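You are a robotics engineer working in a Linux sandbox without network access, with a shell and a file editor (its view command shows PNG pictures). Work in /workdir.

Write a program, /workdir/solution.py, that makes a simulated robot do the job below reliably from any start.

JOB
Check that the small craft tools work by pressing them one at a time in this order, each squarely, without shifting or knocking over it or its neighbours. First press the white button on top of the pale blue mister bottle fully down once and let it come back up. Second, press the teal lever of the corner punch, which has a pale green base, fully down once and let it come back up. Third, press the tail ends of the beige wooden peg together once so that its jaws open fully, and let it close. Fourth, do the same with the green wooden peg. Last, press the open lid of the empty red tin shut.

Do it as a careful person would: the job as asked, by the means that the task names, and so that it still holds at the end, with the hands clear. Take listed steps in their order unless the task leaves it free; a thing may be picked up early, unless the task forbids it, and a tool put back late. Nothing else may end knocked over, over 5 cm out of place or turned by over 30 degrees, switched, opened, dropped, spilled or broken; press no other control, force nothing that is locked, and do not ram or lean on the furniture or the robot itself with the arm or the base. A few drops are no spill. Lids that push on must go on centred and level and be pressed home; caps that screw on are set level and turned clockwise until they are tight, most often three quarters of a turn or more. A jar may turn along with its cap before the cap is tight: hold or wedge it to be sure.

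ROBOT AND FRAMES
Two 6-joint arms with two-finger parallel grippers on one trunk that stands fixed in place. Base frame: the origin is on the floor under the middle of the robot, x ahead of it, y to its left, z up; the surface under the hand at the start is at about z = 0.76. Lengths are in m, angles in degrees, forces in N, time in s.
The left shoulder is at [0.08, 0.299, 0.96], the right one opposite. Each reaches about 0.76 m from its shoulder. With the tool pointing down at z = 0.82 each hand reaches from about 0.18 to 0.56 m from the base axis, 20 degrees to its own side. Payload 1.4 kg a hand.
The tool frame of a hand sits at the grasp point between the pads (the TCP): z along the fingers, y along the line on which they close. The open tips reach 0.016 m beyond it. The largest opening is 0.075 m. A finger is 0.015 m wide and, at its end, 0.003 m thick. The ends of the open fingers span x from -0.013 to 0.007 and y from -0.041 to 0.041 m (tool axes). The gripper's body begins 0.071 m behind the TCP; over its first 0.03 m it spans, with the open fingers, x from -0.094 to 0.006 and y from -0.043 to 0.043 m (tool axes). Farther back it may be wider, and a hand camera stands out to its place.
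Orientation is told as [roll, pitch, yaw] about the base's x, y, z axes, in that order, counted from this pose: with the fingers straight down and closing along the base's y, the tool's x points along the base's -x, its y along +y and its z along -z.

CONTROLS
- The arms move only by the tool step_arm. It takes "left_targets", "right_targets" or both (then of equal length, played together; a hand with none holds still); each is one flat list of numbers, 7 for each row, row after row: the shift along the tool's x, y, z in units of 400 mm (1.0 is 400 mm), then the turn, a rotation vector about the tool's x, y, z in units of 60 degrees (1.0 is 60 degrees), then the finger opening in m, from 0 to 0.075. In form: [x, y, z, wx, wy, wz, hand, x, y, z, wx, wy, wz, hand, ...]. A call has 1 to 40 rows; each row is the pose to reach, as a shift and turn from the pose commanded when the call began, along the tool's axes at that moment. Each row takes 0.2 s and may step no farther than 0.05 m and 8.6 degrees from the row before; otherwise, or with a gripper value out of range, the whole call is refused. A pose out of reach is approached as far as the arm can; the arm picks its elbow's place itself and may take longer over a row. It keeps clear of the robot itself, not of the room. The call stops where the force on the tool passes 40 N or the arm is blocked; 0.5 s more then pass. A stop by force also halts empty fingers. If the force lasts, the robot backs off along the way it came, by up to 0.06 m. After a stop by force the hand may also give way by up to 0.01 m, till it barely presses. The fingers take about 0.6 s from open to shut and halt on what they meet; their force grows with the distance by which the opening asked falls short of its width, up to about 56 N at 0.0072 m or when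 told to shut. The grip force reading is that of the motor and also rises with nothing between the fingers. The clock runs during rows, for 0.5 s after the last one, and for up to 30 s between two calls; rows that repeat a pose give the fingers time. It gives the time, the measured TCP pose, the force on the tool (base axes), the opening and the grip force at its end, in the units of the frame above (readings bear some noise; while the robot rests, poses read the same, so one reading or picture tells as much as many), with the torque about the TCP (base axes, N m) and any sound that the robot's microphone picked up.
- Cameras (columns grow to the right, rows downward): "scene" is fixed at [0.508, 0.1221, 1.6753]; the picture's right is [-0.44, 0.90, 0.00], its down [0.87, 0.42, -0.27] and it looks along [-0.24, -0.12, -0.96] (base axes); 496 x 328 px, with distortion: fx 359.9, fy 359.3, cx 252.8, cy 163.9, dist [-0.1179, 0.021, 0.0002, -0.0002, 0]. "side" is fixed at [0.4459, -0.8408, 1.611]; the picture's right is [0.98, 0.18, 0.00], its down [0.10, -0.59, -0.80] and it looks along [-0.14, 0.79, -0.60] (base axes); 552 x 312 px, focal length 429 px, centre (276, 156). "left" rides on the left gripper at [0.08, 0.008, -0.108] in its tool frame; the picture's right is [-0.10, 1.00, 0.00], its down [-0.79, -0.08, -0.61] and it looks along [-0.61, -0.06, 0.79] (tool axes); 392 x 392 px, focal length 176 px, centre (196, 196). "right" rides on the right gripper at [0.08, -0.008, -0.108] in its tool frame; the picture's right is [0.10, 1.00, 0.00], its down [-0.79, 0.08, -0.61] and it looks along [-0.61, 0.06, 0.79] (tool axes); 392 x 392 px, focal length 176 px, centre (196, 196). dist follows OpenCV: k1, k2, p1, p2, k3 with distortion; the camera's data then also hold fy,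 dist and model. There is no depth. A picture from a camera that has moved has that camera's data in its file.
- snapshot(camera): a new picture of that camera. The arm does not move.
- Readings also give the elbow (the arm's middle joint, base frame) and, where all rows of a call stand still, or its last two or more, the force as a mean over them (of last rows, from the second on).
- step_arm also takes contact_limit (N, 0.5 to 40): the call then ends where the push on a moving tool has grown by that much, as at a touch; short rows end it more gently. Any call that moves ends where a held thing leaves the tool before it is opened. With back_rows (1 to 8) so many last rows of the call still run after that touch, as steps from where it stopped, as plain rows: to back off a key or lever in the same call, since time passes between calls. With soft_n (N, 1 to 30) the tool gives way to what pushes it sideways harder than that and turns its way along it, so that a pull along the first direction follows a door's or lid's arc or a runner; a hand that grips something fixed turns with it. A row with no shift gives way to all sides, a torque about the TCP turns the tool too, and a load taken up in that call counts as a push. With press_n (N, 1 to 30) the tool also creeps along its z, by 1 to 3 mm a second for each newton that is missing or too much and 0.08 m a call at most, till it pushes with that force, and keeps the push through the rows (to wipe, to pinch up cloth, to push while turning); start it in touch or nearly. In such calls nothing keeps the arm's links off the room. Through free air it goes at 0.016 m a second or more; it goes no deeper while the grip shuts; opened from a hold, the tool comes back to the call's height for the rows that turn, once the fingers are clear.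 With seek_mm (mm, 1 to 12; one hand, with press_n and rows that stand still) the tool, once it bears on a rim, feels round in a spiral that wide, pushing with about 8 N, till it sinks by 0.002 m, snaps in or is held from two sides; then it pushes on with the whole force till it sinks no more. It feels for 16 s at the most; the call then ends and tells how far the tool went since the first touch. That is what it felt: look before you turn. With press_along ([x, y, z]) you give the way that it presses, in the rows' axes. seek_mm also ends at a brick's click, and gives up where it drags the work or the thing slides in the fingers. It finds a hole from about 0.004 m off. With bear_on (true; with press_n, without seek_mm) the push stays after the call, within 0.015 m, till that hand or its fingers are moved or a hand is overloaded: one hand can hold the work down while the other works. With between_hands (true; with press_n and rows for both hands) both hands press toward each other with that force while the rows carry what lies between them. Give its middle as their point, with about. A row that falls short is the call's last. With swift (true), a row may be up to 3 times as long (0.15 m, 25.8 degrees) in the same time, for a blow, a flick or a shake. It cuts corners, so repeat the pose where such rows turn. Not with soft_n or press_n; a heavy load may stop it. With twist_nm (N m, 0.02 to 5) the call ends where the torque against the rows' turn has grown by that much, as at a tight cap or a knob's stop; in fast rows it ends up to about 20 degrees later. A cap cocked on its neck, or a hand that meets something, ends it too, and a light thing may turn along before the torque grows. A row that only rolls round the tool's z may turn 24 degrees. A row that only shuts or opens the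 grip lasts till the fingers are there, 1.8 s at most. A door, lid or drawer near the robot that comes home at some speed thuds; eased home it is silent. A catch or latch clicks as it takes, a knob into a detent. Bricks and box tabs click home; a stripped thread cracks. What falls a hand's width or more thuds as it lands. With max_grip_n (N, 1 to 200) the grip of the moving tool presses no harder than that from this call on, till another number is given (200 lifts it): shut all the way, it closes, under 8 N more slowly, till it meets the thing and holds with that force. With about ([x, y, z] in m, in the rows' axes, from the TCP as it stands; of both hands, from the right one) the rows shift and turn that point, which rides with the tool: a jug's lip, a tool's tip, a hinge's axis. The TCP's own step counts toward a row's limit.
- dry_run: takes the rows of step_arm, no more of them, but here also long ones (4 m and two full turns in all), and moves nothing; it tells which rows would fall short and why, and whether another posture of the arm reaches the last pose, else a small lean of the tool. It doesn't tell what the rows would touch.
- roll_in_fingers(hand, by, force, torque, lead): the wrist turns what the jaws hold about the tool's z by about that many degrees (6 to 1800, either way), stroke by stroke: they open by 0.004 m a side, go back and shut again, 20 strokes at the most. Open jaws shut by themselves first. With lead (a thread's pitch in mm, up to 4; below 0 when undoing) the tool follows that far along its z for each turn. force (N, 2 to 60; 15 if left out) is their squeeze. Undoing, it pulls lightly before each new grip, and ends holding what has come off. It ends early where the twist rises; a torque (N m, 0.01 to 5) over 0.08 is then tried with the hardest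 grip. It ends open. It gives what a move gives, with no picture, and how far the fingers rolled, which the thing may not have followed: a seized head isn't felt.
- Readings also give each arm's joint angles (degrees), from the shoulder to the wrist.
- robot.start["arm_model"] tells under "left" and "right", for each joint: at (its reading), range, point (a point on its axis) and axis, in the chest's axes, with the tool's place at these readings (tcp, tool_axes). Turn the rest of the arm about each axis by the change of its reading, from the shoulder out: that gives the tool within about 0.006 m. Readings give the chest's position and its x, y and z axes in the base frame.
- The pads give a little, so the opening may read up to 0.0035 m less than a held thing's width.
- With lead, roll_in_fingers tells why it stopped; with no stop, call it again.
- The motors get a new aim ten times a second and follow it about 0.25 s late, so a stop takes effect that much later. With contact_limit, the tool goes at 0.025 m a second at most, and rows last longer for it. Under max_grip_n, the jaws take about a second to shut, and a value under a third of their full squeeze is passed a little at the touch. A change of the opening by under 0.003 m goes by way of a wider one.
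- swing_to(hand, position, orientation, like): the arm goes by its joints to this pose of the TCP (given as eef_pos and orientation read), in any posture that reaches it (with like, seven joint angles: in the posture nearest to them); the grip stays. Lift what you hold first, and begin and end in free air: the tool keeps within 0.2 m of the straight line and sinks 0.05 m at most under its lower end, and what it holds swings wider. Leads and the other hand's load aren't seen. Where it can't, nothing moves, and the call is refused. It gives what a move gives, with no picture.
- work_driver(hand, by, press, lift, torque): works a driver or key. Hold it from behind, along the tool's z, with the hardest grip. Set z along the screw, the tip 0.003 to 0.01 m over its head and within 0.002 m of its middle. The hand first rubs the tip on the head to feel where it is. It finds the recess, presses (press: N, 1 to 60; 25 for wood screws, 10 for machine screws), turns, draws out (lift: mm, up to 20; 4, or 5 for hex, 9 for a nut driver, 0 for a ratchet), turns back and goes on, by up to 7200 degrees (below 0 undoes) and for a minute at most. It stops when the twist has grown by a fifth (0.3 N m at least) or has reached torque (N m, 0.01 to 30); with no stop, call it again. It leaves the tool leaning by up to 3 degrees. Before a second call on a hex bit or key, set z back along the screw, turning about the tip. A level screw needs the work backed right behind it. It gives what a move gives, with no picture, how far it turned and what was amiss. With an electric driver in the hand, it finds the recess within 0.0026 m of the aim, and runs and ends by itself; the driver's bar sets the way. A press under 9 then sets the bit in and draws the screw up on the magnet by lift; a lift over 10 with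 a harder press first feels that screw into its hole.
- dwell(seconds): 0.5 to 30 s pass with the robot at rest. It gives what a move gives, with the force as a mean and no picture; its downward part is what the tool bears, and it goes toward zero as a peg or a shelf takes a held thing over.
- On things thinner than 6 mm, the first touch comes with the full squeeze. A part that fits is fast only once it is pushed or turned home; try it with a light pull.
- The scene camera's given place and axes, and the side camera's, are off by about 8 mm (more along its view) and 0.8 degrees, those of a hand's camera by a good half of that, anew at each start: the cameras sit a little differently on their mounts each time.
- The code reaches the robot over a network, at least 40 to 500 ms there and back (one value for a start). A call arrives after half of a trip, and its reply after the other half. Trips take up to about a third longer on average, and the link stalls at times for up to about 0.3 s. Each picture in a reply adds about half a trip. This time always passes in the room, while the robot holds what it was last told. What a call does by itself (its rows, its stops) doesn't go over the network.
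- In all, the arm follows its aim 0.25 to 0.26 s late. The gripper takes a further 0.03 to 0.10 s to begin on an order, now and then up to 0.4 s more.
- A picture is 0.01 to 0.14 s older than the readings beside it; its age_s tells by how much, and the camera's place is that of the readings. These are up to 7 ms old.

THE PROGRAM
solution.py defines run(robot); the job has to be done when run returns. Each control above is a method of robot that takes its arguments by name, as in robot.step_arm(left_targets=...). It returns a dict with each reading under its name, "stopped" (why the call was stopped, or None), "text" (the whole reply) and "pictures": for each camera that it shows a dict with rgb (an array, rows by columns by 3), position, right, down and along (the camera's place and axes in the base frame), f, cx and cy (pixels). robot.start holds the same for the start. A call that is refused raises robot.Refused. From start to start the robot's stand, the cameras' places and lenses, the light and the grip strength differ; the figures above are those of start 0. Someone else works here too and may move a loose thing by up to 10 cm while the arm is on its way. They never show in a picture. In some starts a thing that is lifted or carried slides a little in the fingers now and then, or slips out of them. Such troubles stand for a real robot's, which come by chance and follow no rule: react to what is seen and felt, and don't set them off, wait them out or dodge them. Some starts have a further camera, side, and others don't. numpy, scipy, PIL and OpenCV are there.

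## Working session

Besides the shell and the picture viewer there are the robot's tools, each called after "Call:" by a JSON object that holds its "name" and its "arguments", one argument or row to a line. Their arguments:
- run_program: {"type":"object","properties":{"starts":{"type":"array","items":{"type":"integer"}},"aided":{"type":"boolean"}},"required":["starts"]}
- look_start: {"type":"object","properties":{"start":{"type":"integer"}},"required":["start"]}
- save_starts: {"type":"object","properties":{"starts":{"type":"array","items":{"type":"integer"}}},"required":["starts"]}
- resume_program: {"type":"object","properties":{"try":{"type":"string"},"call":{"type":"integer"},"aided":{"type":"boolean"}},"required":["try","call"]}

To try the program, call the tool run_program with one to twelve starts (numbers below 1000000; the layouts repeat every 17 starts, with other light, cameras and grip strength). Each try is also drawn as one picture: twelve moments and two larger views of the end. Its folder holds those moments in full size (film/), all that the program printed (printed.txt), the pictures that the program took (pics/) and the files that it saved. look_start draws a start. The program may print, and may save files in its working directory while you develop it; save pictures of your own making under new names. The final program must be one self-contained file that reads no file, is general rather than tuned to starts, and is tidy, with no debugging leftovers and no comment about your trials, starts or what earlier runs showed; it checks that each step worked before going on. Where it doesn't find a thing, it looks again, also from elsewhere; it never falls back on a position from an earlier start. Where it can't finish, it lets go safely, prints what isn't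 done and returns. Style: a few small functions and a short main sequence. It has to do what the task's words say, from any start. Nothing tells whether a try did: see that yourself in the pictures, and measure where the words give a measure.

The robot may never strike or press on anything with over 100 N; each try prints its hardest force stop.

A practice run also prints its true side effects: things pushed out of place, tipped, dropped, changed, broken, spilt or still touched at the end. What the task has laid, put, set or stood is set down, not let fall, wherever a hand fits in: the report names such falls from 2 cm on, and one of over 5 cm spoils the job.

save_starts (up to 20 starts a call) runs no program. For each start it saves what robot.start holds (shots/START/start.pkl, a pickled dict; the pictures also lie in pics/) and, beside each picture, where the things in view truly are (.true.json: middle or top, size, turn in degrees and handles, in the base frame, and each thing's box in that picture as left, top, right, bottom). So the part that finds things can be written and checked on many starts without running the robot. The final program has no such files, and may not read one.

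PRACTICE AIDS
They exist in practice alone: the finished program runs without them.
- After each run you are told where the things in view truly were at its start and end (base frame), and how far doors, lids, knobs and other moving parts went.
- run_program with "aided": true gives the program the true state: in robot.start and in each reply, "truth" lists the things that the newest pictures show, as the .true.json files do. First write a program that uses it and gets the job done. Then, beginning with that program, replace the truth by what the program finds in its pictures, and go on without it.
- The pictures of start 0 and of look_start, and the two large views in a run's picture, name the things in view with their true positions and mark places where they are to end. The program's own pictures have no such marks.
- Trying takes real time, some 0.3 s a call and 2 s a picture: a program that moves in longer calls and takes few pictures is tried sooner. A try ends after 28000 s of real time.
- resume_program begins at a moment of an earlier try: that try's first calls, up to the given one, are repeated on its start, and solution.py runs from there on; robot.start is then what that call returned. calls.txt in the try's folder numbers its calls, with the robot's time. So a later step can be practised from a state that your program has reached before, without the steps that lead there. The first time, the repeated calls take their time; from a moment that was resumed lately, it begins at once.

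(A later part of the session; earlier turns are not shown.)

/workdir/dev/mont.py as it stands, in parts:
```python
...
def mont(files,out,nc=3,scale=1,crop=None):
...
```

View /tmp/a.png

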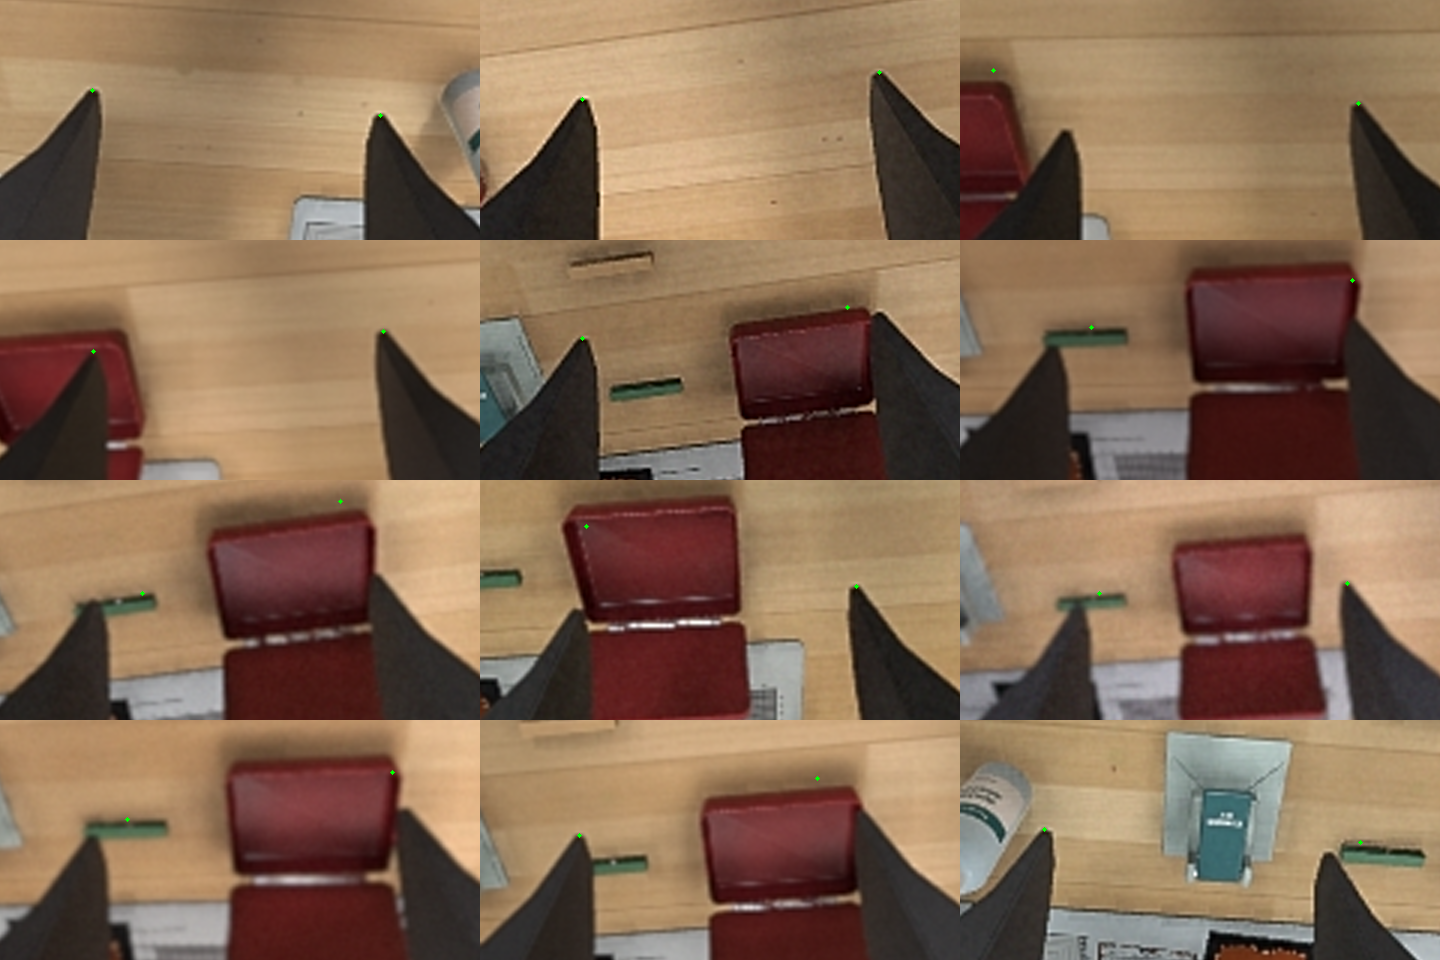

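```bash
cd /workdir; ls -la . dev runs | head -100; cat dev/vision.py
```

```text
.:
total 44
drwxr-xr-x  7 agent agent 4096 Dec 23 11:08 .
drwxr-xr-x 22 root  root  4096 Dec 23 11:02 ..
drwxr-xr-x  2 agent agent 4096 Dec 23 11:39 dev
drwxr-xr-x  2 agent agent 4096 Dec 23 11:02 pics
drwxr-xr-x 15 agent agent 4096 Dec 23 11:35 runs
drwxr-xr-x 39 agent agent 4096 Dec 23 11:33 shots
-rw-r--r--  1 agent agent  622 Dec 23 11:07 show2.py
-rw-r--r--  1 agent agent  751 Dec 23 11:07 show_truth.py
-rw-r--r--  1 agent agent 4358 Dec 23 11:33 solution.py
drwxr-xr-x  3 agent agent 4096 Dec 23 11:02 start0

dev:
total 62064
drwxr-xr-x 2 agent agent     4096 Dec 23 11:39 .
drwxr-xr-x 7 agent agent     4096 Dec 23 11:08 ..
-rw-r--r-- 1 agent agent     2072 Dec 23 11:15 cams004.pkl
-rw-r--r-- 1 agent agent     1888 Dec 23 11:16 cams004b.pkl
-rw-r--r-- 1 agent agent 63451091 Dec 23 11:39 data008.pkl
-rw-r--r-- 1 agent agent      787 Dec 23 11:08 e1.py
-rw-r--r-- 1 agent agent     2617 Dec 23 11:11 e2.py
-rw-r--r-- 1 agent agent     1108 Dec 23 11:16 e3.py
-rw-r--r-- 1 agent agent     1714 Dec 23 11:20 e4.py
-rw-r--r-- 1 agent agent     1810 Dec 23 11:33 e5.py
-rw-r--r-- 1 agent agent     1756 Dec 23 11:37 ev1.py
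-rw-r--r-- 1 agent agent      853 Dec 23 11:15 fit1.py
-rw-r--r-- 1 agent agent     2300 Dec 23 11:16 fit2.py
-rw-r--r-- 1 agent agent     6502 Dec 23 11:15 geo.py
-rw-r--r-- 1 agent agent      840 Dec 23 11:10 kin.py
-rw-r--r-- 1 agent agent     1708 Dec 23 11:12 lib0.py
-rw-r--r-- 1 agent agent      795 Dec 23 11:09 mont.py
-rw-r--r-- 1 agent agent     1128 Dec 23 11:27 plot.py
-rw-r--r-- 1 agent agent     1004 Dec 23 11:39 t.py
-rw-r--r-- 1 agent agent     2242 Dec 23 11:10 truecam.py
-rw-r--r-- 1 agent agent    14380 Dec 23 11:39 vision.py

runs:
total 60
drwxr-xr-x 15 agent agent 4096 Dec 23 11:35 .
drwxr-xr-x  7 agent agent 4096 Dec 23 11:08 ..
drwxr-xr-x  4 agent agent 4096 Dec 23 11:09 002_start0
drwxr-xr-x  4 agent agent 4096 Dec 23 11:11 003_start5
drwxr-xr-x  4 agent agent 4096 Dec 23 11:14 004_start0
drwxr-xr-x  4 agent agent 4096 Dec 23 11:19 005_start0
drwxr-xr-x  4 agent agent 4096 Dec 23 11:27 006_start0
drwxr-xr-x  4 agent agent 4096 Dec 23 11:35 008_start1
drwxr-xr-x  4 agent agent 4096 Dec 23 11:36 008_start102
drwxr-xr-x  4 agent agent 4096 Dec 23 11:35 008_start104
drwxr-xr-x  4 agent agent 4096 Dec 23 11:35 008_start107
drwxr-xr-x  4 agent agent 4096 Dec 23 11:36 008_start109
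drwxr-xr-x  4 agent agent 4096 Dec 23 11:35 008_start112
drwxr-xr-x  4 agent agent 4096 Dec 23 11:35 008_start119
drwxr-xr-x  4 agent agent 4096 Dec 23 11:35 008_start7
"""Presses the mister's button, the punch's lever and the tails of both pegs, then shuts the tin.

Each thing is found by its colours and placed exactly by fitting its edges in a hand camera's
picture. That camera is calibrated on the fingertips, so the aim holds though the arm reads wrong.
"""
from dataclasses import dataclass

import cv2
import numpy as np
from scipy import ndimage
from scipy.optimize import least_squares
from scipy.spatial import ConvexHull
from scipy.spatial.transform import Rotation

MM = 0.001
UP = np.array([0.0, 0.0, 1.0])
TABLE = 0.76
WORK_AREA = np.array([[0.19, -0.42], [0.57, 0.42]])


# ---------------------------------------------------------------- shapes (given in mm)

def turn(vector):
    """The rotation matrix of a rotation vector in degrees."""
    return Rotation.from_rotvec(vector, degrees=True).as_matrix()


def loft(*sections):
    """Corners of a solid with rectangular sections (z, least x, greatest x, half width)."""
    return MM * np.array([[x, y, z] for z, x0, x1, half in sections for x in (x0, x1) for y in (-half, half)])


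def lathe(*rings):
    """Corners of a round solid with sections (z, radius)."""
    angles = np.radians(np.arange(0, 360, 15))
    return MM * np.array([[r * np.cos(a), r * np.sin(a), z] for z, r in rings for a in angles])


def slab(z0, z1, x0, x1, half, radius):
    """Corners of a box whose upright edges are rounded."""
    return (loft((0, x0 + radius, x1 - radius, half - radius))[:, None] + lathe((z0, radius), (z1, radius))).reshape(-1, 3)


@dataclass(eq=False)
class Thing:
    """A thing on the table. Its place is [x, y, z, yaw, angle of its hinged part]."""
    name: str
    solids: list            # convex parts; the last one is the one that moves
    patches: list           # level patches that tell it: (colour, weight, z, x0, x1, y0, y1)
    spot: tuple             # where it is pressed
    travel: float           # how far the spot then sinks
    force: float            # N that hold it fully down
    pivot: tuple = (0, 0, 0)
    angle: float = 0.0      # of the hinged part, as it is looked for
    place: np.ndarray = None

    def at(self, points, place=None):
        """Points of the thing's own frame in the base frame."""
        place = self.place if place is None else place
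        return points @ turn(place[3] * UP).T + place[:3]

    def hinged(self, points, angle):
        pivot = MM * np.array(self.pivot)
        return (points - pivot) @ turn([0, angle, 0]).T + pivot

    def corners(self, place):
        return [self.at(solid, place) for solid in self.solids[:-1] + [self.hinged(self.solids[-1], place[4])]]

    def target(self):
        return self.at(MM * np.array(self.spot))

    @property
    def is_peg(self):
        return self.name.endswith("peg")


def make_things():
    """The five things, in the order of the job."""
    peg = [loft((0, -30, 30, 4.5), (1, -30, 30, 4.5), (5, 4, 30, 4.5)),
           loft((5, 4, 30, 4.5), (9, -30, 30, 4.5), (10, -30, 30, 4.5))]
    return [
        Thing("mister",
              [lathe((0, 20), (92.5, 20), (100, 16), (104, 11.5)), lathe((104, 11.5), (119, 11.5)),
               lathe((127, 7.8), (139, 7.8))],
              [("cool", 0.3, z, -r, r, -r, r) for z, r in ((5, 14), (50, 14), (95, 14), (135, 5))]
              + [("cool", -0.5, z, -45, 45, -45, 45) for z in (5, 70)],
              spot=(0, 0, 139), travel=6, force=15),
        Thing("punch",
              [loft((0, -46, 46, 40), (5, -46, 46, 40)), slab(5, 24.5, -13, 24, 20.5, 4),
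               slab(37, 42, -26, 41, 14.5, 3)],
              [("teal", 0.8, 42, -24, 39, -13, 13), ("teal", -0.8, 42, -45, 60, -35, 35),
               ("cool", 1, 5, -44, 44, -38, 38), ("cool", -1, 5, -65, 65, -60, 60)],
              spot=(-16, 0, 42), travel=10, force=17, pivot=(37, 0, 38)),
        Thing("beige peg", peg,
              [("shade", 1, 5, -28, 28, -6, -3), ("shade", -1, 10, -28, 28, -2, 4),
               ("shade", -0.5, 5, 36, 56, -7, -2), ("shade", -0.5, 5, -56, -36, -7, -2)],
              spot=(-24, 0, 10), travel=5.5, force=13, pivot=(4, 0, 5)),
        Thing("green peg", peg,
              [("green", 1.3, 5, -29, 29, -4, 4), ("green", -1.3, 5, -45, 45, -20, 20)],
              spot=(-24, 0, 10), travel=5.5, force=13, pivot=(4, 0, 5)),
        Thing("tin",
              [slab(0, 26, -40, 40, 55, 9.5), slab(22, 29, -41, 41, 56, 9.5)],
              [("red", 1.2, 15, -38, 38, -52, 52), ("red", -1.2, 15, -60, 45, -75, 75),
               ("red", 0.4, 90, 50, 58, -50, 50)],
              spot=(-25, 0, 29), travel=0, force=10, pivot=(43, 0, 27), angle=100),
    ]


# The shut hand in its tool frame: fingertips, fingers, body and camera.
HAND = [loft((16, -2, 6, 2), (-10, -17, 6, 6.5)), loft((-10, -17, 6, 6.5), (-42, -45, 6, 25), (-65, -80, 6, 30)),
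        loft((-65, -94, 6, 45), (-170, -94, 6, 50)), loft((-90, 55, 105, 30), (-150, 55, 105, 30))]


# ---------------------------------------------------------------- seeing

class View:
    """A picture and its camera. The camera of a hand may be tilted about that hand's fingertips."""

    def __init__(self, picture, shift=0.0, tip=None, tilt=(0.0, 0.0), tilt_spread=0.01, hand=()):
        self.picture = picture
        self.eye = np.array(picture["position"]) + shift
        self.axes = np.array([picture[axis] for axis in ("right", "down", "along")]).T
        self.tip = self.eye if tip is None else tip
        self.tilt, self.tilt_spread = np.array(tilt), tilt_spread
        self.rgb = cv2.GaussianBlur(np.asarray(picture["rgb"], np.float32), (0, 0), 0.6)
        covered = np.zeros(self.rgb.shape[:2], np.uint8)
        for solid in hand:
            cv2.fillConvexPoly(covered, cv2.convexHull(self.project(solid, (0, 0)).round().astype(np.int32)), 1)
        self.clear = 1 - cv2.dilate(covered, np.ones((7, 7))).astype(np.float32)

    def camera(self, tilt=None):
        lean = turn([*(self.tilt if tilt is None else tilt), 0])
        return self.tip + lean @ (self.eye - self.tip), lean @ self.axes

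    def project(self, points, tilt=None):
        eye, axes = self.camera(tilt)
        local = (points - eye) @ axes
        flat = local[..., :2] / np.maximum(local[..., 2:], 0.005)
        k1, k2 = self.picture.get("dist", (0, 0))[:2]
        r2 = np.minimum((flat ** 2).sum(-1, keepdims=True), 1.5)
        focal = [self.picture["f"], self.picture.get("fy", self.picture["f"])]
        return flat * (1 + k1 * r2 + k2 * r2 ** 2) * focal + [self.picture["cx"] - 0.5, self.picture["cy"] - 0.5]


def sample(image, pixels, how=cv2.INTER_LINEAR):
    """The image at a grid of pixels; zero outside it."""
    return cv2.remap(image, np.clip(pixels, -9, 9999).astype(np.float32), None, how)


def level_grid(low, high, z, cell):
    xs, ys = np.meshgrid(np.arange(low[0], high[0], cell), np.arange(low[1], high[1], cell), indexing="ij")
    return np.stack([xs, ys, np.full_like(xs, z)], -1)


def colour_maps(view):
    """How well each pixel matches each colour (0 to 1), judged against the table's own colour."""
    def ramp(value, start, full):
        return np.clip((value - start) / (full - start), 0, 1)

    table = view.project(level_grid(*WORK_AREA, TABLE, 0.01))[:25]
    wood = np.median(sample(view.rgb, table)[sample(view.clear, table) > 0.9], axis=0)
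    r, g, b = np.log((view.rgb + 8) / (wood + 8)).transpose(2, 0, 1)
    wooden = cv2.erode(((r - g < 0.35) & (g - r < 0.14) & (b - r < 0.25)).astype(np.float32), np.ones((5, 5)))
    groove = cv2.morphologyEx(cv2.GaussianBlur((r + g) / 2, (0, 0), 0.6), cv2.MORPH_BLACKHAT, np.ones((15, 15)))
    maps = {"red": ramp(r - g, 0.3, 0.55) * ramp(b - g, -0.05, 0.15),
            "teal": ramp(g - r, 0.35, 0.5) * ramp(b - g, 0.15, 0.3),
            "green": ramp(g - r, 0.2, 0.4) * ramp((g - r) - (b - g), 0.1, 0.25) * ramp(b - g, 0.35, 0.2),
            "cool": ramp(b - r, 0.15, 0.35) * ramp(g, -1.3, -0.9),
            "shade": ramp(groove, 0.06, 0.35) * wooden}
    return {colour: image * view.clear for colour, image in maps.items()}


def patch_kernel(patch, yaw, cell, radius):
    """A filter that gives the weighted mean over a patch of a thing with this yaw."""
    _, weight, _, x0, x1, y0, y1 = patch
    local = level_grid([-radius] * 2, [radius + cell / 2] * 2, 0, cell) @ turn(yaw * UP) / MM
    depth = np.minimum(local[..., :2] - [x0, y0], [x1, y1] - local[..., :2])
    inside = np.clip(0.5 + depth * MM / cell, 0, 1).prod(-1)
    return (weight * inside / inside.sum()).astype(np.float32)


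def colour_matches(view, thing, area, count=4, cell=0.002, margin=0.096):
    """The places within an area where the thing's colours match best, each with its score."""
    grid = level_grid(area[0] - margin, area[1] + margin, TABLE, cell)
    maps = colour_maps(view)
    layers = [sample(maps[patch[0]], view.project(grid + patch[2] * MM * UP)) for patch in thing.patches]
    yaws = [0] if thing.name == "mister" else range(-180, 180, 10)
    inner = (slice(round(margin / cell), -round(margin / cell)),) * 2
    scores = np.array([sum(cv2.filter2D(layer, -1, patch_kernel(patch, yaw, cell, margin))
                           for layer, patch in zip(layers, thing.patches))[inner] for yaw in yaws])
    peaks = ndimage.maximum_filter(scores, (5, 9, 9), mode=("wrap", "nearest", "nearest"))
    best = sorted(zip(*np.nonzero((scores == peaks) & (scores > 0.1))), key=lambda index: -scores[index])[:count]
    return [(np.r_[grid[inner][i, j], yaws[k], thing.angle], scores[k, i, j]) for k, i, j in best]


def is_hidden(points, eye, planes):
    """Whether a convex solid stands between each point and the eye."""
    start = points @ planes[:, :3].T + planes[:, 3] + 0.2 * MM
    slope = (eye - points) @ planes[:, :3].T + 1e-12
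    return np.where(slope < 0, -start / slope, 0).max(1).clip(0) < np.where(slope > 0, -start / slope, 1).min(1)


def visible_edges(solids, eye, spacing=0.002):
    """Points on the outlines and creases that the eye sees: two corner numbers and a share for each."""
    hulls, corners = [ConvexHull(solid) for solid in solids], np.vstack(solids)
    edges, offset = [], 0
    for hull in hulls:
        facing = hull.equations @ np.r_[eye, 1] > 0
        for face in np.flatnonzero(facing):
            for k, other in enumerate(hull.neighbors[face]):
                if not facing[other] or (face < other and hull.equations[face, :3] @ hull.equations[other, :3] < 0.6):
                    edges.append(offset + np.delete(hull.simplices[face], k))
        offset += len(hull.points)
    counts = [max(1, round(np.linalg.norm(corners[i] - corners[j]) / spacing)) for i, j in edges]
    first, second = np.repeat(edges, counts, axis=0).T
    share = np.concatenate([(np.arange(n) + 0.5) / n for n in counts])[:, None]
    points = corners[first] * (1 - share) + corners[second] * share
    seen = ~np.any([is_hidden(points, eye, hull.equations) for hull in hulls], axis=0)
    return first[seen], second[seen], share[seen]


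def nearest_edges(view, pixels, normals, reach):
    """How far along its normal each pixel has an edge in the picture, and how plain that is (0 to 1)."""
    steps = np.arange(-reach - 0.5, reach + 0.6, 0.25)
    line = np.sqrt(np.abs(sample(view.rgb, pixels[:, None] + steps[:, None] * normals[:, None], cv2.INTER_CUBIC)))
    contrast, steps = np.linalg.norm(line[:, 4:] - line[:, :-4], axis=2), steps[2:-2]
    contrast *= contrast == ndimage.maximum_filter1d(contrast, 5, mode="constant", cval=np.inf)
    best = (np.minimum(contrast, 1.5) * np.exp(-1.4 * (steps / reach) ** 2)).argmax(1)
    return steps[best], np.clip((contrast[np.arange(len(best)), best] - 0.15) / 0.45, 0, 1)


def fit_edges(view, thing, place, reaches, angle_spread=0.01):
    """Moves the thing, and tilts the camera, till the thing's edges lie on the picture's.

    Gives the place, the tilt and the share of the edges that were found.
    """
    state = np.r_[place, view.tilt]
    prior = np.r_[place[:2], TABLE, place[3:], view.tilt]
    spread = np.array([0.05, 0.05, 0.003, 0.01 if thing.name == "mister" else 20, angle_spread] + [view.tilt_spread] * 2)

    def pixels_at(state, further=0.0):
        corners = np.vstack(thing.corners(state[:5]))
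        return view.project(corners[first] + (corners[second] - corners[first]) * (share + further), state[5:])

    def misses(state):
        return ((pixels_at(state) - pixels) * normals).sum(1) - offsets

    def residuals(state):
        return np.r_[0.7 * weights * misses(state), (state - prior) / spread]

    for reach in reaches:
        edges = first, second, share = visible_edges(thing.corners(state[:5]), view.camera(state[5:])[0])
        clear = sample(view.clear, pixels_at(state)[None])[0] > 0.9
        if clear.mean() < 0.4:
            return state[:5], state[5:], 0.0
        first, second, share = (part[clear] for part in edges)
        pixels = pixels_at(state)
        normals = (pixels_at(state, 0.01) - pixels) @ [[0, 1], [-1, 0]]
        normals /= np.linalg.norm(normals, axis=1, keepdims=True) + 1e-12
        offsets, plain = nearest_edges(view, pixels, normals, reach)
        for _ in range(2):
            weights = plain / np.sqrt(1 + (3 * misses(state) / reach) ** 2)
            state = least_squares(residuals, state, x_scale=spread, max_nfev=2).x
    return state[:5], state[5:], np.mean(plain * (np.abs(misses(state)) < 0.8))


def fingertip_pixel(view, expected, half=24, zoom=8):
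    """The end of the dark finger that reaches up to about this pixel."""
    window = level_grid([-half] * 2, [half] * 2, 0, 1 / zoom)[..., 1::-1] + expected
    light = sample(view.rgb[..., 0], window, cv2.INTER_CUBIC)
    parts, _ = ndimage.label(light < np.mean(np.percentile(light, [2, 70])))
    rows, columns = np.nonzero(parts == np.bincount(parts[-1], parts[-1] > 0).argmax())
    return window[rows.min(), round(columns[rows < rows.min() + 1.5 * zoom].mean())]


def camera_shift(picture, position, axes):
    """How far a hand's camera sits from its given place (tool axes), from the open fingertips."""
    view = View(picture)
    ends = position + MM * np.array([[6, -39.5, 16], [6, 39.5, 16]]) @ axes.T
    seen = np.array([fingertip_pixel(view, pixel) for pixel in view.project(ends)])
    found = least_squares(lambda shift: (view.project(ends - axes @ shift) - seen).ravel(), np.zeros(3))
    return found.x, np.abs(found.fun).max()
```

```bash
cd /workdir/dev; cat lib0.py; echo ------; cat e4.py; echo ------; cat e5.py; echo -----; cat ev1.py; echo ----; cat geo.py; echo; cat mont.py
```

```text
import pickle
import numpy as np
from scipy.spatial.transform import Rotation as Rot
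DOWN=np.diag([-1.,1.,-1.])
def rot(rpy): return Rot.from_euler('xyz',rpy,degrees=True).as_matrix()@DOWN
LOG=[];VERB=False
class Arm:
    def __init__(s,robot,side):
        s.robot,s.side=robot,side; s.take(robot.start); s.open=0.075
        s.cp,s.cR=s.p.copy(),s.R.copy()
    def take(s,r,tag=''):
        s.r=r; s.p=np.array(r[s.side+'_eef_pos']); s.R=rot(r[s.side+'_orientation']); s.F=np.array(r[s.side+'_contact_force'])
    def log(s,tag):
        r=s.r
        LOG.append(dict(tag=tag,side=s.side,cp=s.cp.copy(),cR=s.cR.copy(),r=r))
        if VERB or r['stopped'] or 'reach' in r['text']: print(tag,'t',r['time_s'],'cmd',s.cp.round(4),'err',((s.p-s.cp)*1000).round(1),'ori',r[s.side+'_orientation'],'F',s.F,'w',r[s.side+'_width'],r['stopped'],list(r.get('pictures',{})))
    def go(s,p,R=None,w=None,step=0.03,hold=1,tag='go',**kw):
        if w is not None: s.open=w
        R=s.cR if R is None else R
        p=np.array(p,float)
        d=s.cR.T@(p-s.cp); rv=Rot.from_matrix(s.cR.T@R).as_rotvec(degrees=True)
        n=int(max(1,np.ceil(np.linalg.norm(d)/step),np.ceil(np.linalg.norm(rv)/7)))
        rows=[]
        for k in list(range(1,n+1))+[n]*hold: rows+=[*(d*k/n/.4),*(rv*k/n/60),s.open]
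        s.take(s.robot.step_arm(**{s.side+'_targets':[float(x) for x in rows]},**kw))
        s.cp,s.cR=p,R; s.log(tag)
    def snap(s,tag='snap',cam=None):
        r=s.robot.snapshot(camera=cam or s.side)
        LOG.append(dict(tag=tag,side=s.side,cp=s.cp.copy(),cR=s.cR.copy(),r=r,last=s.r))
        return r
def dump(): pickle.dump(LOG,open('log.pkl','wb'))
def truth(r): return {t['name']:t for t in r['truth']}
------
TIP=np.array([0.002,0,0.016])
def swing(A,p,rpy):
    A.take(A.robot.swing_to(hand=A.side,position=list(p),orientation=list(rpy)));A.cp=np.array(p,float);A.cR=rot(rpy);A.log('swing')
def tip(A): return A.p+A.R@TIP
def to(A,p,R=None,**k):
    R=A.cR if R is None else R
    A.go(np.array(p)-R@TIP,R,**k)
def press(A,name,P,R,fmax,high):
    P=np.array(P)
    to(A,[*P[:2],high],R,w=0.0);to(A,P+[0,0,.015]);A.snap(name)
    for k in range(50):
        e=P-tip(A);e[2]=0
        A.go(A.cp+(e*.7 if tip(A)[2]>P[2]+.003 else 0)-[0,0,.0025],tag='dn_'+name)
        if k==7: A.snap(name)
        if A.F[2]>fmax or A.r['stopped']: break
    A.snap(name)
    A.go([*A.cp[:2],P[2]+.04],step=.005);A.snap(name)
    A.go([*A.cp[:2],high+.016])
def run(robot):
    R=Arm(robot,'right'); L=Arm(robot,'left')
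    T=truth(robot.start);y0=T['corner punch']['centre'][1]
    try:
        swing(R,[0.28,-0.2,0.97],[0,0,0]);swing(L,[0.28,0.35,0.97],[0,0,0])
        press(R,'mister',[.4,y0-.15,.899],rot([0,0,0]),20,.93)
        press(R,'punch',[.38,y0,.802],rot([0,-3,0]),33,.90)
        to(R,[.28,-.1,.95]);to(R,[.28,-.35,.95])
        press(L,'beige',[.32,y0+.12-.024,.77],rot([0,0,0]),18,.90)
        press(L,'green',[.43,y0+.12-.024,.77],rot([0,0,0]),18,.90)
        to(L,[.50,y0+.25,.90],rot([0,-10,0]));to(L,[.50,y0+.25,.85]);L.snap('tin')
        for a in list(range(105,-1,-7)):
            t=np.radians(a);to(L,[.463-.068*np.cos(t)+.005*np.sin(t),y0+.25,.787+.068*np.sin(t)],tag='dn_tin',step=.005)
            if a%21==0: L.snap('tin')
        for k in range(20):
            L.go(L.cp-[0,0,.0025],tag='dn_tin')
            if L.F[2]>15: break
        L.snap('tin');to(L,[.42,y0+.25,.88]);L.snap('tin')
    finally: dump()
------
TIP=np.array([0.002,0,0.016])
def swing(A,p,rpy):
    A.take(A.robot.swing_to(hand=A.side,position=list(p),orientation=list(rpy)));A.cp=np.array(p,float);A.cR=rot(rpy);A.log('swing')
def to(A,p,R=None,**k):
    R=A.cR if R is None else R
    A.go(np.array(p)-R@TIP,R,**k)
def lean(A,m,p,R):
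    d=np.array(p)-[0.06,0.3 if A.side=='left' else -0.3,p[2]];ax=np.cross(d/np.linalg.norm(d),[0,0,1])
    for a in range(0,40,3):
        Q=Rot.from_rotvec(ax*a,degrees=True).as_matrix()@R
        q,ok=ik(m,np.array(p)-Q@TIP,Q)
        if ok and q[4]<84: return Q
def run(robot):
    R=Arm(robot,'right'); L=Arm(robot,'left');M=robot.start['arm_model']
    T=truth(robot.start);y0=T['corner punch']['centre'][1]
    rng=np.random.RandomState(int(robot.start['left_eef_pos'][0]*1e4))
    try:
        swing(R,[0.30,-0.40,0.97],[0,0,0]);swing(L,[0.30,0.40,0.97],[0,0,0])
        R.snap('scene','scene');R.snap('side','side');R.snap('open');L.snap('open')
        LOG.append(dict(tag='dry',r=[robot.dry_run(right_targets=x) for x in ([0,0,.1,0,0,0,0],[0,0,.1,0,0,0,0,-1,0,0,0,0,0,0,0,0,0,0,0,0,0],[.4,.5,.3,0,0,0,0])]))
        for A,n,P in ((R,'mister',[.4,y0-.15,.899]),(R,'punch',[.38,y0,.802]),(L,'beige',[.32,y0+.096,.77]),(L,'green',[.43,y0+.096,.77]),(L,'tin',[.49,y0+.25,.88])):
            m=M[A.side];P=np.array(P)
            if n=='beige': to(R,[.3,-.4,.95],rot([0,0,0]));R.snap('shut')
            H=np.r_[P[:2]+rng.randn(2)*.01,.935];RH=lean(A,m,H,rot([0,-10,0]))
            to(A,H,RH,w=0.0);A.snap(n+' high')
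            if n in('beige','green'):
                Q=P+[0,0.012,.022]+rng.randn(3)*.002;to(A,Q,lean(A,m,Q,rot([0,-25,0])));A.snap(n+' oblique')
            Q=P+[0,0,.013]+np.r_[rng.randn(2)*.002,0];to(A,Q,lean(A,m,Q,rot([0,0,0])));A.snap(n+' hover')
            to(A,H,RH)
    finally: dump()
-----
"""reference camera poses for the 008 data, and the true fingertip"""
import geo,glob,pickle,numpy as np
from vision import *
from lib0 import rot
geo.D.update({'bz': 5.3, 'hx0': -13.1, 'hx1': 23.8, 'hw': 20.5, 'hz': 24.6, 'lx0': -25.9, 'lx1': 40.9, 'lw': 14.5, 'lz0': 37.1, 'mz1': 92.6, 'mr2': 15.9, 'mz2': 100.0, 'cr': 11.7, 'cz0': 104.0, 'cz1': 118.7, 'br': 7.8, 'bz0': 127.0,'kt':1, 'tr': 9.4, 'dx0': -41.2, 'dx1': 40.7, 'dw': 56.1, 'dz0': 21.8, 'dz1': 28.7})
Mo={n:[geo.Part(V) for V in ps] for n,ps in geo.models(geo.D).items()}
TIP=np.array([.002,0,.016]);out=[]
if __name__=='__main__':
  for f in sorted(glob.glob('../runs/008_*/log.pkl')):
    L=[e for e in pickle.load(open(f,'rb')) if 'last' in e]
    y0=[t for e in L for t in e['r']['truth'] if t['name']=='corner punch'][0]['centre'][1];PL=geo.place(y0);sh={};x0={}
    for e in L:
        s=e['side'];t=np.array(e['last'][s+'_eef_pos']);Rt=rot(e['last'][s+'_orientation'])
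        rec=dict(run=f.split('/')[2],tag=e['tag'],side=s,y0=y0,t=t,Rt=Rt,p=list(e['r']['pictures'].values())[0]);out.append(rec)
        if e['tag'] in('scene','side'): continue
        if e['tag']=='open':
            sh[s],res=camera_shift(rec['p'],t,Rt);print(rec['run'],s,'mount',sh[s]*1000,'res %.2f'%res)
        rec['shift']=sh[s]
        if e['tag'] in('open','shut'): continue
        p=dict(rec['p']);p['position']=p['position']+Rt@sh[s]
        tries=[geo.truecam(p,t+Rt@TIP,Mo,PL,x) for x in ([None]+([x0[s]] if s in x0 else []))]
        x,q,_,_=max(tries,key=lambda b:b[1]);x0[s]=x;rec['ref']=x;rec['q']=q
        if 'hover' in e['tag'] and 'tin' not in e['tag']: print('    ',e['tag'],'rot',np.degrees(x[:3]).round(1),'tip',(x[3:]*1000).round(1),'q %.2f'%q)
  pickle.dump(out,open('data008.pkl','wb'))
----
import numpy as np, cv2, pickle, json
from scipy.spatial import ConvexHull
from scipy.spatial.transform import Rotation as Rot
from scipy.optimize import least_squares
from scipy.ndimage import map_coordinates
np.set_printoptions(suppress=True,precision=2,linewidth=200)
def slab(x0,x1,hw,z0,z1,r=0):
    if r==0: return np.array([[x,y,z] for x in(x0,x1) for y in(-hw,hw) for z in(z0,z1)])/1000
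    out=[]
    for k,(cx,cy) in enumerate([(x1-r,hw-r),(x0+r,hw-r),(x0+r,r-hw),(x1-r,r-hw)]):
        for a in np.radians(k*90+np.linspace(0,90,5)): out+=[[cx+r*np.cos(a),cy+r*np.sin(a),z] for z in(z0,z1)]
    return np.array(out)/1000
def lathe(*prof):
    a=np.radians(np.arange(0,360,10))
    return np.array([[r*np.cos(t),r*np.sin(t),z] for r,z in prof for t in a])/1000
def turn(P,deg,px,pz):
    c=np.array([px,0,pz])/1000
    return Rot.from_euler('y',deg,degrees=True).apply(P-c)+c
D=dict(bx0=-46,bx1=46,bw=40,bz=6,hx0=-14,hx1=24,hw=20,hz=24,lx0=-26,lx1=42,lw=15,lz0=36,px0=30,px1=44,pw=20,pz=42,
       mr=20,mz1=92,mr2=17,mz2=101,cr=10,cz0=107,cz1=120,br=7,bz0=127,
       kw=4.5,kh=10,kt=1.3,kl=30,
       tr=10,tz=26,tx=40,tw=55,dx0=-41,dx1=41,dw=56,dz0=21,dz1=29)
def models(D,lid=100):
    g=type('D',(),D)
    half=lambda pts:np.array([[x,y,z] for x,z in pts for y in(-g.kw,g.kw)])/1000
    low=[(-g.kl,0),(g.kl,0),(g.kl,g.kh/2),(4,g.kh/2),(-g.kl,g.kt)]
    peg=[half(low),half([(x,g.kh-z) for x,z in low])]
    return {'punch':[slab(g.bx0,g.bx1,g.bw,0,g.bz),slab(g.hx0,g.hx1,g.hw,g.bz,g.hz,4),slab(g.lx0,g.lx1,g.lw,g.lz0,42,3)],
     'mister':[lathe((g.mr,0),(g.mr,g.mz1),(g.mr2,g.mz2),(g.cr,g.cz0)),lathe((g.cr,g.cz0),(g.cr,g.cz1)),lathe((g.br,g.bz0),(g.br,139))],
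     'beige':peg,'green':peg,
     'tin':[slab(-g.tx,g.tx,g.tw,0,g.tz,g.tr),turn(slab(g.dx0,g.dx1,g.dw,g.dz0,g.dz1,g.tr),lid,43,27)]}
class Part:
    def __init__(s,V):
        h=ConvexHull(V);s.V=V;s.planes=np.unique(h.equations.round(7),axis=0)
        E=[(*np.delete(t,k),i,j) for i,(t,nb) in enumerate(zip(h.simplices,h.neighbors)) for k,j in enumerate(nb) if i<j]
        E=np.array(E);s.e=E[:,:2];s.f=h.equations[E[:,2:]]
        s.sharp=(s.f[:,0,:3]*s.f[:,1,:3]).sum(1)<.6
    def edges(s,eye):
        front=(s.f@np.r_[eye,1]>0).sum(1)
        return s.e[(front==1)|((front==2)&s.sharp)]
    def hides(s,P,eye):
        a=P@s.planes[:,:3].T+s.planes[:,3]+2e-4;b=(eye-P)@s.planes[:,:3].T
        t=-a/np.where(b==0,1e-12,b)
        return np.maximum(np.where(b<0,t,0).max(1),0)<np.where(b>=0,t,1).min(1)
def samples(parts,eye,gap=0.002):
    out=[]
    for k,p in enumerate(parts):
        for i,j in p.edges(eye):
            n=max(1,int(round(np.linalg.norm(p.V[i]-p.V[j])/gap)))
            out+=[(k,i,j,(m+.5)/n) for m in range(n)]
    off=np.cumsum([0]+[len(p.V) for p in parts]);out=np.array(out)
    I=(off[out[:,0].astype(int)]+out[:,1]).astype(int);J=(off[out[:,0].astype(int)]+out[:,2]).astype(int);t=out[:,3:]
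    V=np.vstack([p.V for p in parts]);P=V[I]*(1-t)+V[J]*t
    ok=~np.any([p.hides(P,eye) for p in parts],0)
    return I[ok],J[ok],t[ok]
def axes(p): 
    return Rot.from_matrix(np.array([p['right'],p['down'],p['along']]).T).as_matrix()
def proj(P,R,c,p):
    q=(P-c)@R;return q[...,:2]/np.maximum(q[...,2:],1e-3)*p['f']+[p['cx']-.5,p['cy']-.5]
def place(y0): return {'punch':(.396,y0,0),'mister':(.4,y0-.15,0),'beige':(.32,y0+.12,90),'green':(.43,y0+.12,90),'tin':(.42,y0+.25,0)}
def world(V,pl): return Rot.from_euler('z',pl[2],degrees=True).apply(V)+[pl[0],pl[1],.76]
def fingers(rgb):
    g=cv2.GaussianBlur(rgb,(0,0),1).astype(float)
    m=((g.max(2)<85)&(g.max(2)-g.min(2)<14)).astype(np.uint8)
    n,l=cv2.connectedComponents(cv2.morphologyEx(m,cv2.MORPH_OPEN,np.ones((3,3))))
    return cv2.dilate((l==l[370,196]).astype(np.uint8),np.ones((7,7)))>0
def search(img,uv,nrm,k):
    d=np.arange(-k,k+.01,.25);xy=(uv[:,None]+d[None,:,None]*nrm[:,None]).astype(np.float32)
    n32=nrm[:,None].astype(np.float32)*.5
    g=np.linalg.norm(cv2.remap(img,xy+n32,None,cv2.INTER_CUBIC)-cv2.remap(img,xy-n32,None,cv2.INTER_CUBIC),axis=2)
    pk=np.zeros_like(g,bool);pk[:,1:-1]=(g[:,1:-1]>=g[:,:-2])&(g[:,1:-1]>g[:,2:])
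    sc=pk*np.minimum(g,.15)*np.exp(-.5*(d/(k*.6))**2)
    b=sc.argmax(1);st=(g*pk)[np.arange(len(b)),b]
    return d[b],np.clip(st/.08,0,1)*(st>.015)
def logimg(rgb): return cv2.GaussianBlur(np.sqrt(rgb.astype(np.float32)/255)*2,(0,0),.6)
def overlay(rgb,uv,sc=3,box=None):
    im=cv2.resize(rgb,None,fx=sc,fy=sc,interpolation=cv2.INTER_CUBIC)
    for u,v in uv:
        if 0<=u<rgb.shape[1] and 0<=v<rgb.shape[0]: cv2.circle(im,(int((u+.5)*sc),int((v+.5)*sc)),1 if sc>3 else 0,(0,0,255) if False else (255,255,0),-1)
    if box: im=im[int(box[1]*sc):int(box[3]*sc),int(box[0]*sc):int(box[2]*sc)]
    return im
def matches(p,R,c,Mo,PL,k,img,mask):
    out=[]
    for n,pl in PL.items():
        parts=Mo[n];eye=Rot.from_euler('z',-pl[2],degrees=True).apply(c-[pl[0],pl[1],.76])
        I,J,t=samples(parts,eye,0.003 if n in('tin','mister') else .002);V=world(np.vstack([q.V for q in parts]),pl)
        P=V[I]*(1-t)+V[J]*t;uv=proj(P,R,c,p);d=proj(P+(V[J]-V[I])*.01,R,c,p)-uv
        nrm=d[:,::-1]*[1,-1]/(np.linalg.norm(d,axis=1,keepdims=True)+1e-12)
        ok=(uv>k+2).all(1)&(uv<390-k).all(1)&((P-c)@R[:,2]>.03)
        ok[ok]=~mask[uv[ok,1].astype(int),uv[ok,0].astype(int)]
        if ok.sum()<5: continue
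        s,w=search(img,uv[ok],nrm[ok],k)
        out.append((n,I[ok],J[ok],t[ok],uv[ok]+s[:,None]*nrm[ok],nrm[ok],w,P[ok]))
    return out
def truecam(p,tcp,Mo,PL,x0=None):
    """x: rotation about the tcp (world axes), shift"""
    R0=axes(p);c0=np.array(p['position']);img=logimg(p['rgb']);mask=fingers(p['rgb'])
    def cam(x):
        E=Rot.from_rotvec(x[:3]).as_matrix();return E@R0,tcp+E@(c0-tcp)+x[3:]
    best=None
    starts=[np.zeros(6)] if x0 is None else [x0]
    if x0 is None: starts+=[np.r_[np.random.RandomState(i).randn(3)*.04,np.random.RandomState(i+99).randn(3)*.005] for i in range(8)]
    for x in starts:
        for k in ((14,10,7,5,3,2,1.5) if x0 is None else (6,4,3,2,1.5)):
            m=matches(p,*cam(x),Mo,PL,k,img,mask)
            if not m: return x,0,cam(x),m
            tg,nr,w,P=[np.concatenate([e[i] for e in m]) for i in(4,5,6,7)]
            f=lambda x:np.r_[((proj(P,*cam(x),p)-tg)*nr).sum(1)*w,x[:3]*5,x[3:]*50]
            s=least_squares(f,x,loss='cauchy',f_scale=k/5,max_nfev=8);x=s.x
        r=((proj(P,*cam(x),p)-tg)*nr).sum(1);q=np.mean(w*(abs(r)<.6))
        if best is None or q>best[1]: best=(x,q,cam(x),m)
    return best

import sys
from PIL import Image, ImageDraw
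def mont(files,out,nc=3,scale=1,crop=None):
    ims=[]
    for f in files:
        im=Image.open(f).convert('RGB') if isinstance(f,str) else Image.fromarray(f)
        if crop: im=im.crop(crop)
        im=im.resize((int(im.width*scale),int(im.height*scale)),Image.BICUBIC)
        if isinstance(f,str): ImageDraw.Draw(im).text((2,2),f.split('/')[-1],fill=(255,255,0))
        ims.append(im)
    w=max(i.width for i in ims);h=max(i.height for i in ims)
    M=Image.new('RGB',(w*nc,h*((len(ims)+nc-1)//nc)))
    for i,im in enumerate(ims): M.paste(im,((i%nc)*w,(i//nc)*h))
    M.save(out)
if __name__=='__main__':
    out,nc,scale,crop=sys.argv[1:5]
    mont(sys.argv[5:],out,int(nc),float(scale),None if crop=='-' else tuple(map(int,crop.split(','))))
```

View /workdir/start0/pics/000_scene.png

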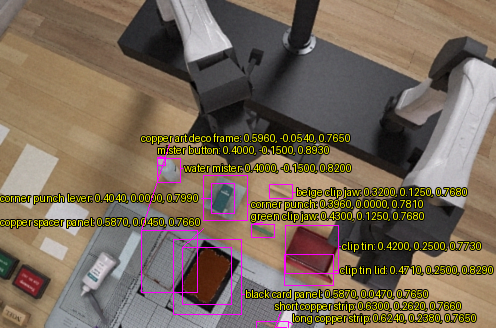

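```bash
cd /workdir/dev; cat > t.py <<'E'
import pickle
from mont import mont
D=pickle.load(open('data008.pkl','rb'))
r=[d for d in D if d['run']=='008_start107']
print([d['tag'] for d in r])
mont([d['p']['rgb'] for d in r if d['tag'] not in('scene','side')],'/tmp/m.png',5,0.9)
E
python t.py; (python ev1.py > /tmp/ev1.txt 2>&1 &)
```

```text
['scene', 'side', 'open', 'open', 'mister high', 'mister hover', 'punch high', 'punch hover', 'shut', 'beige high', 'beige oblique', 'beige hover', 'green high', 'green oblique', 'green hover', 'tin high', 'tin hover']
```

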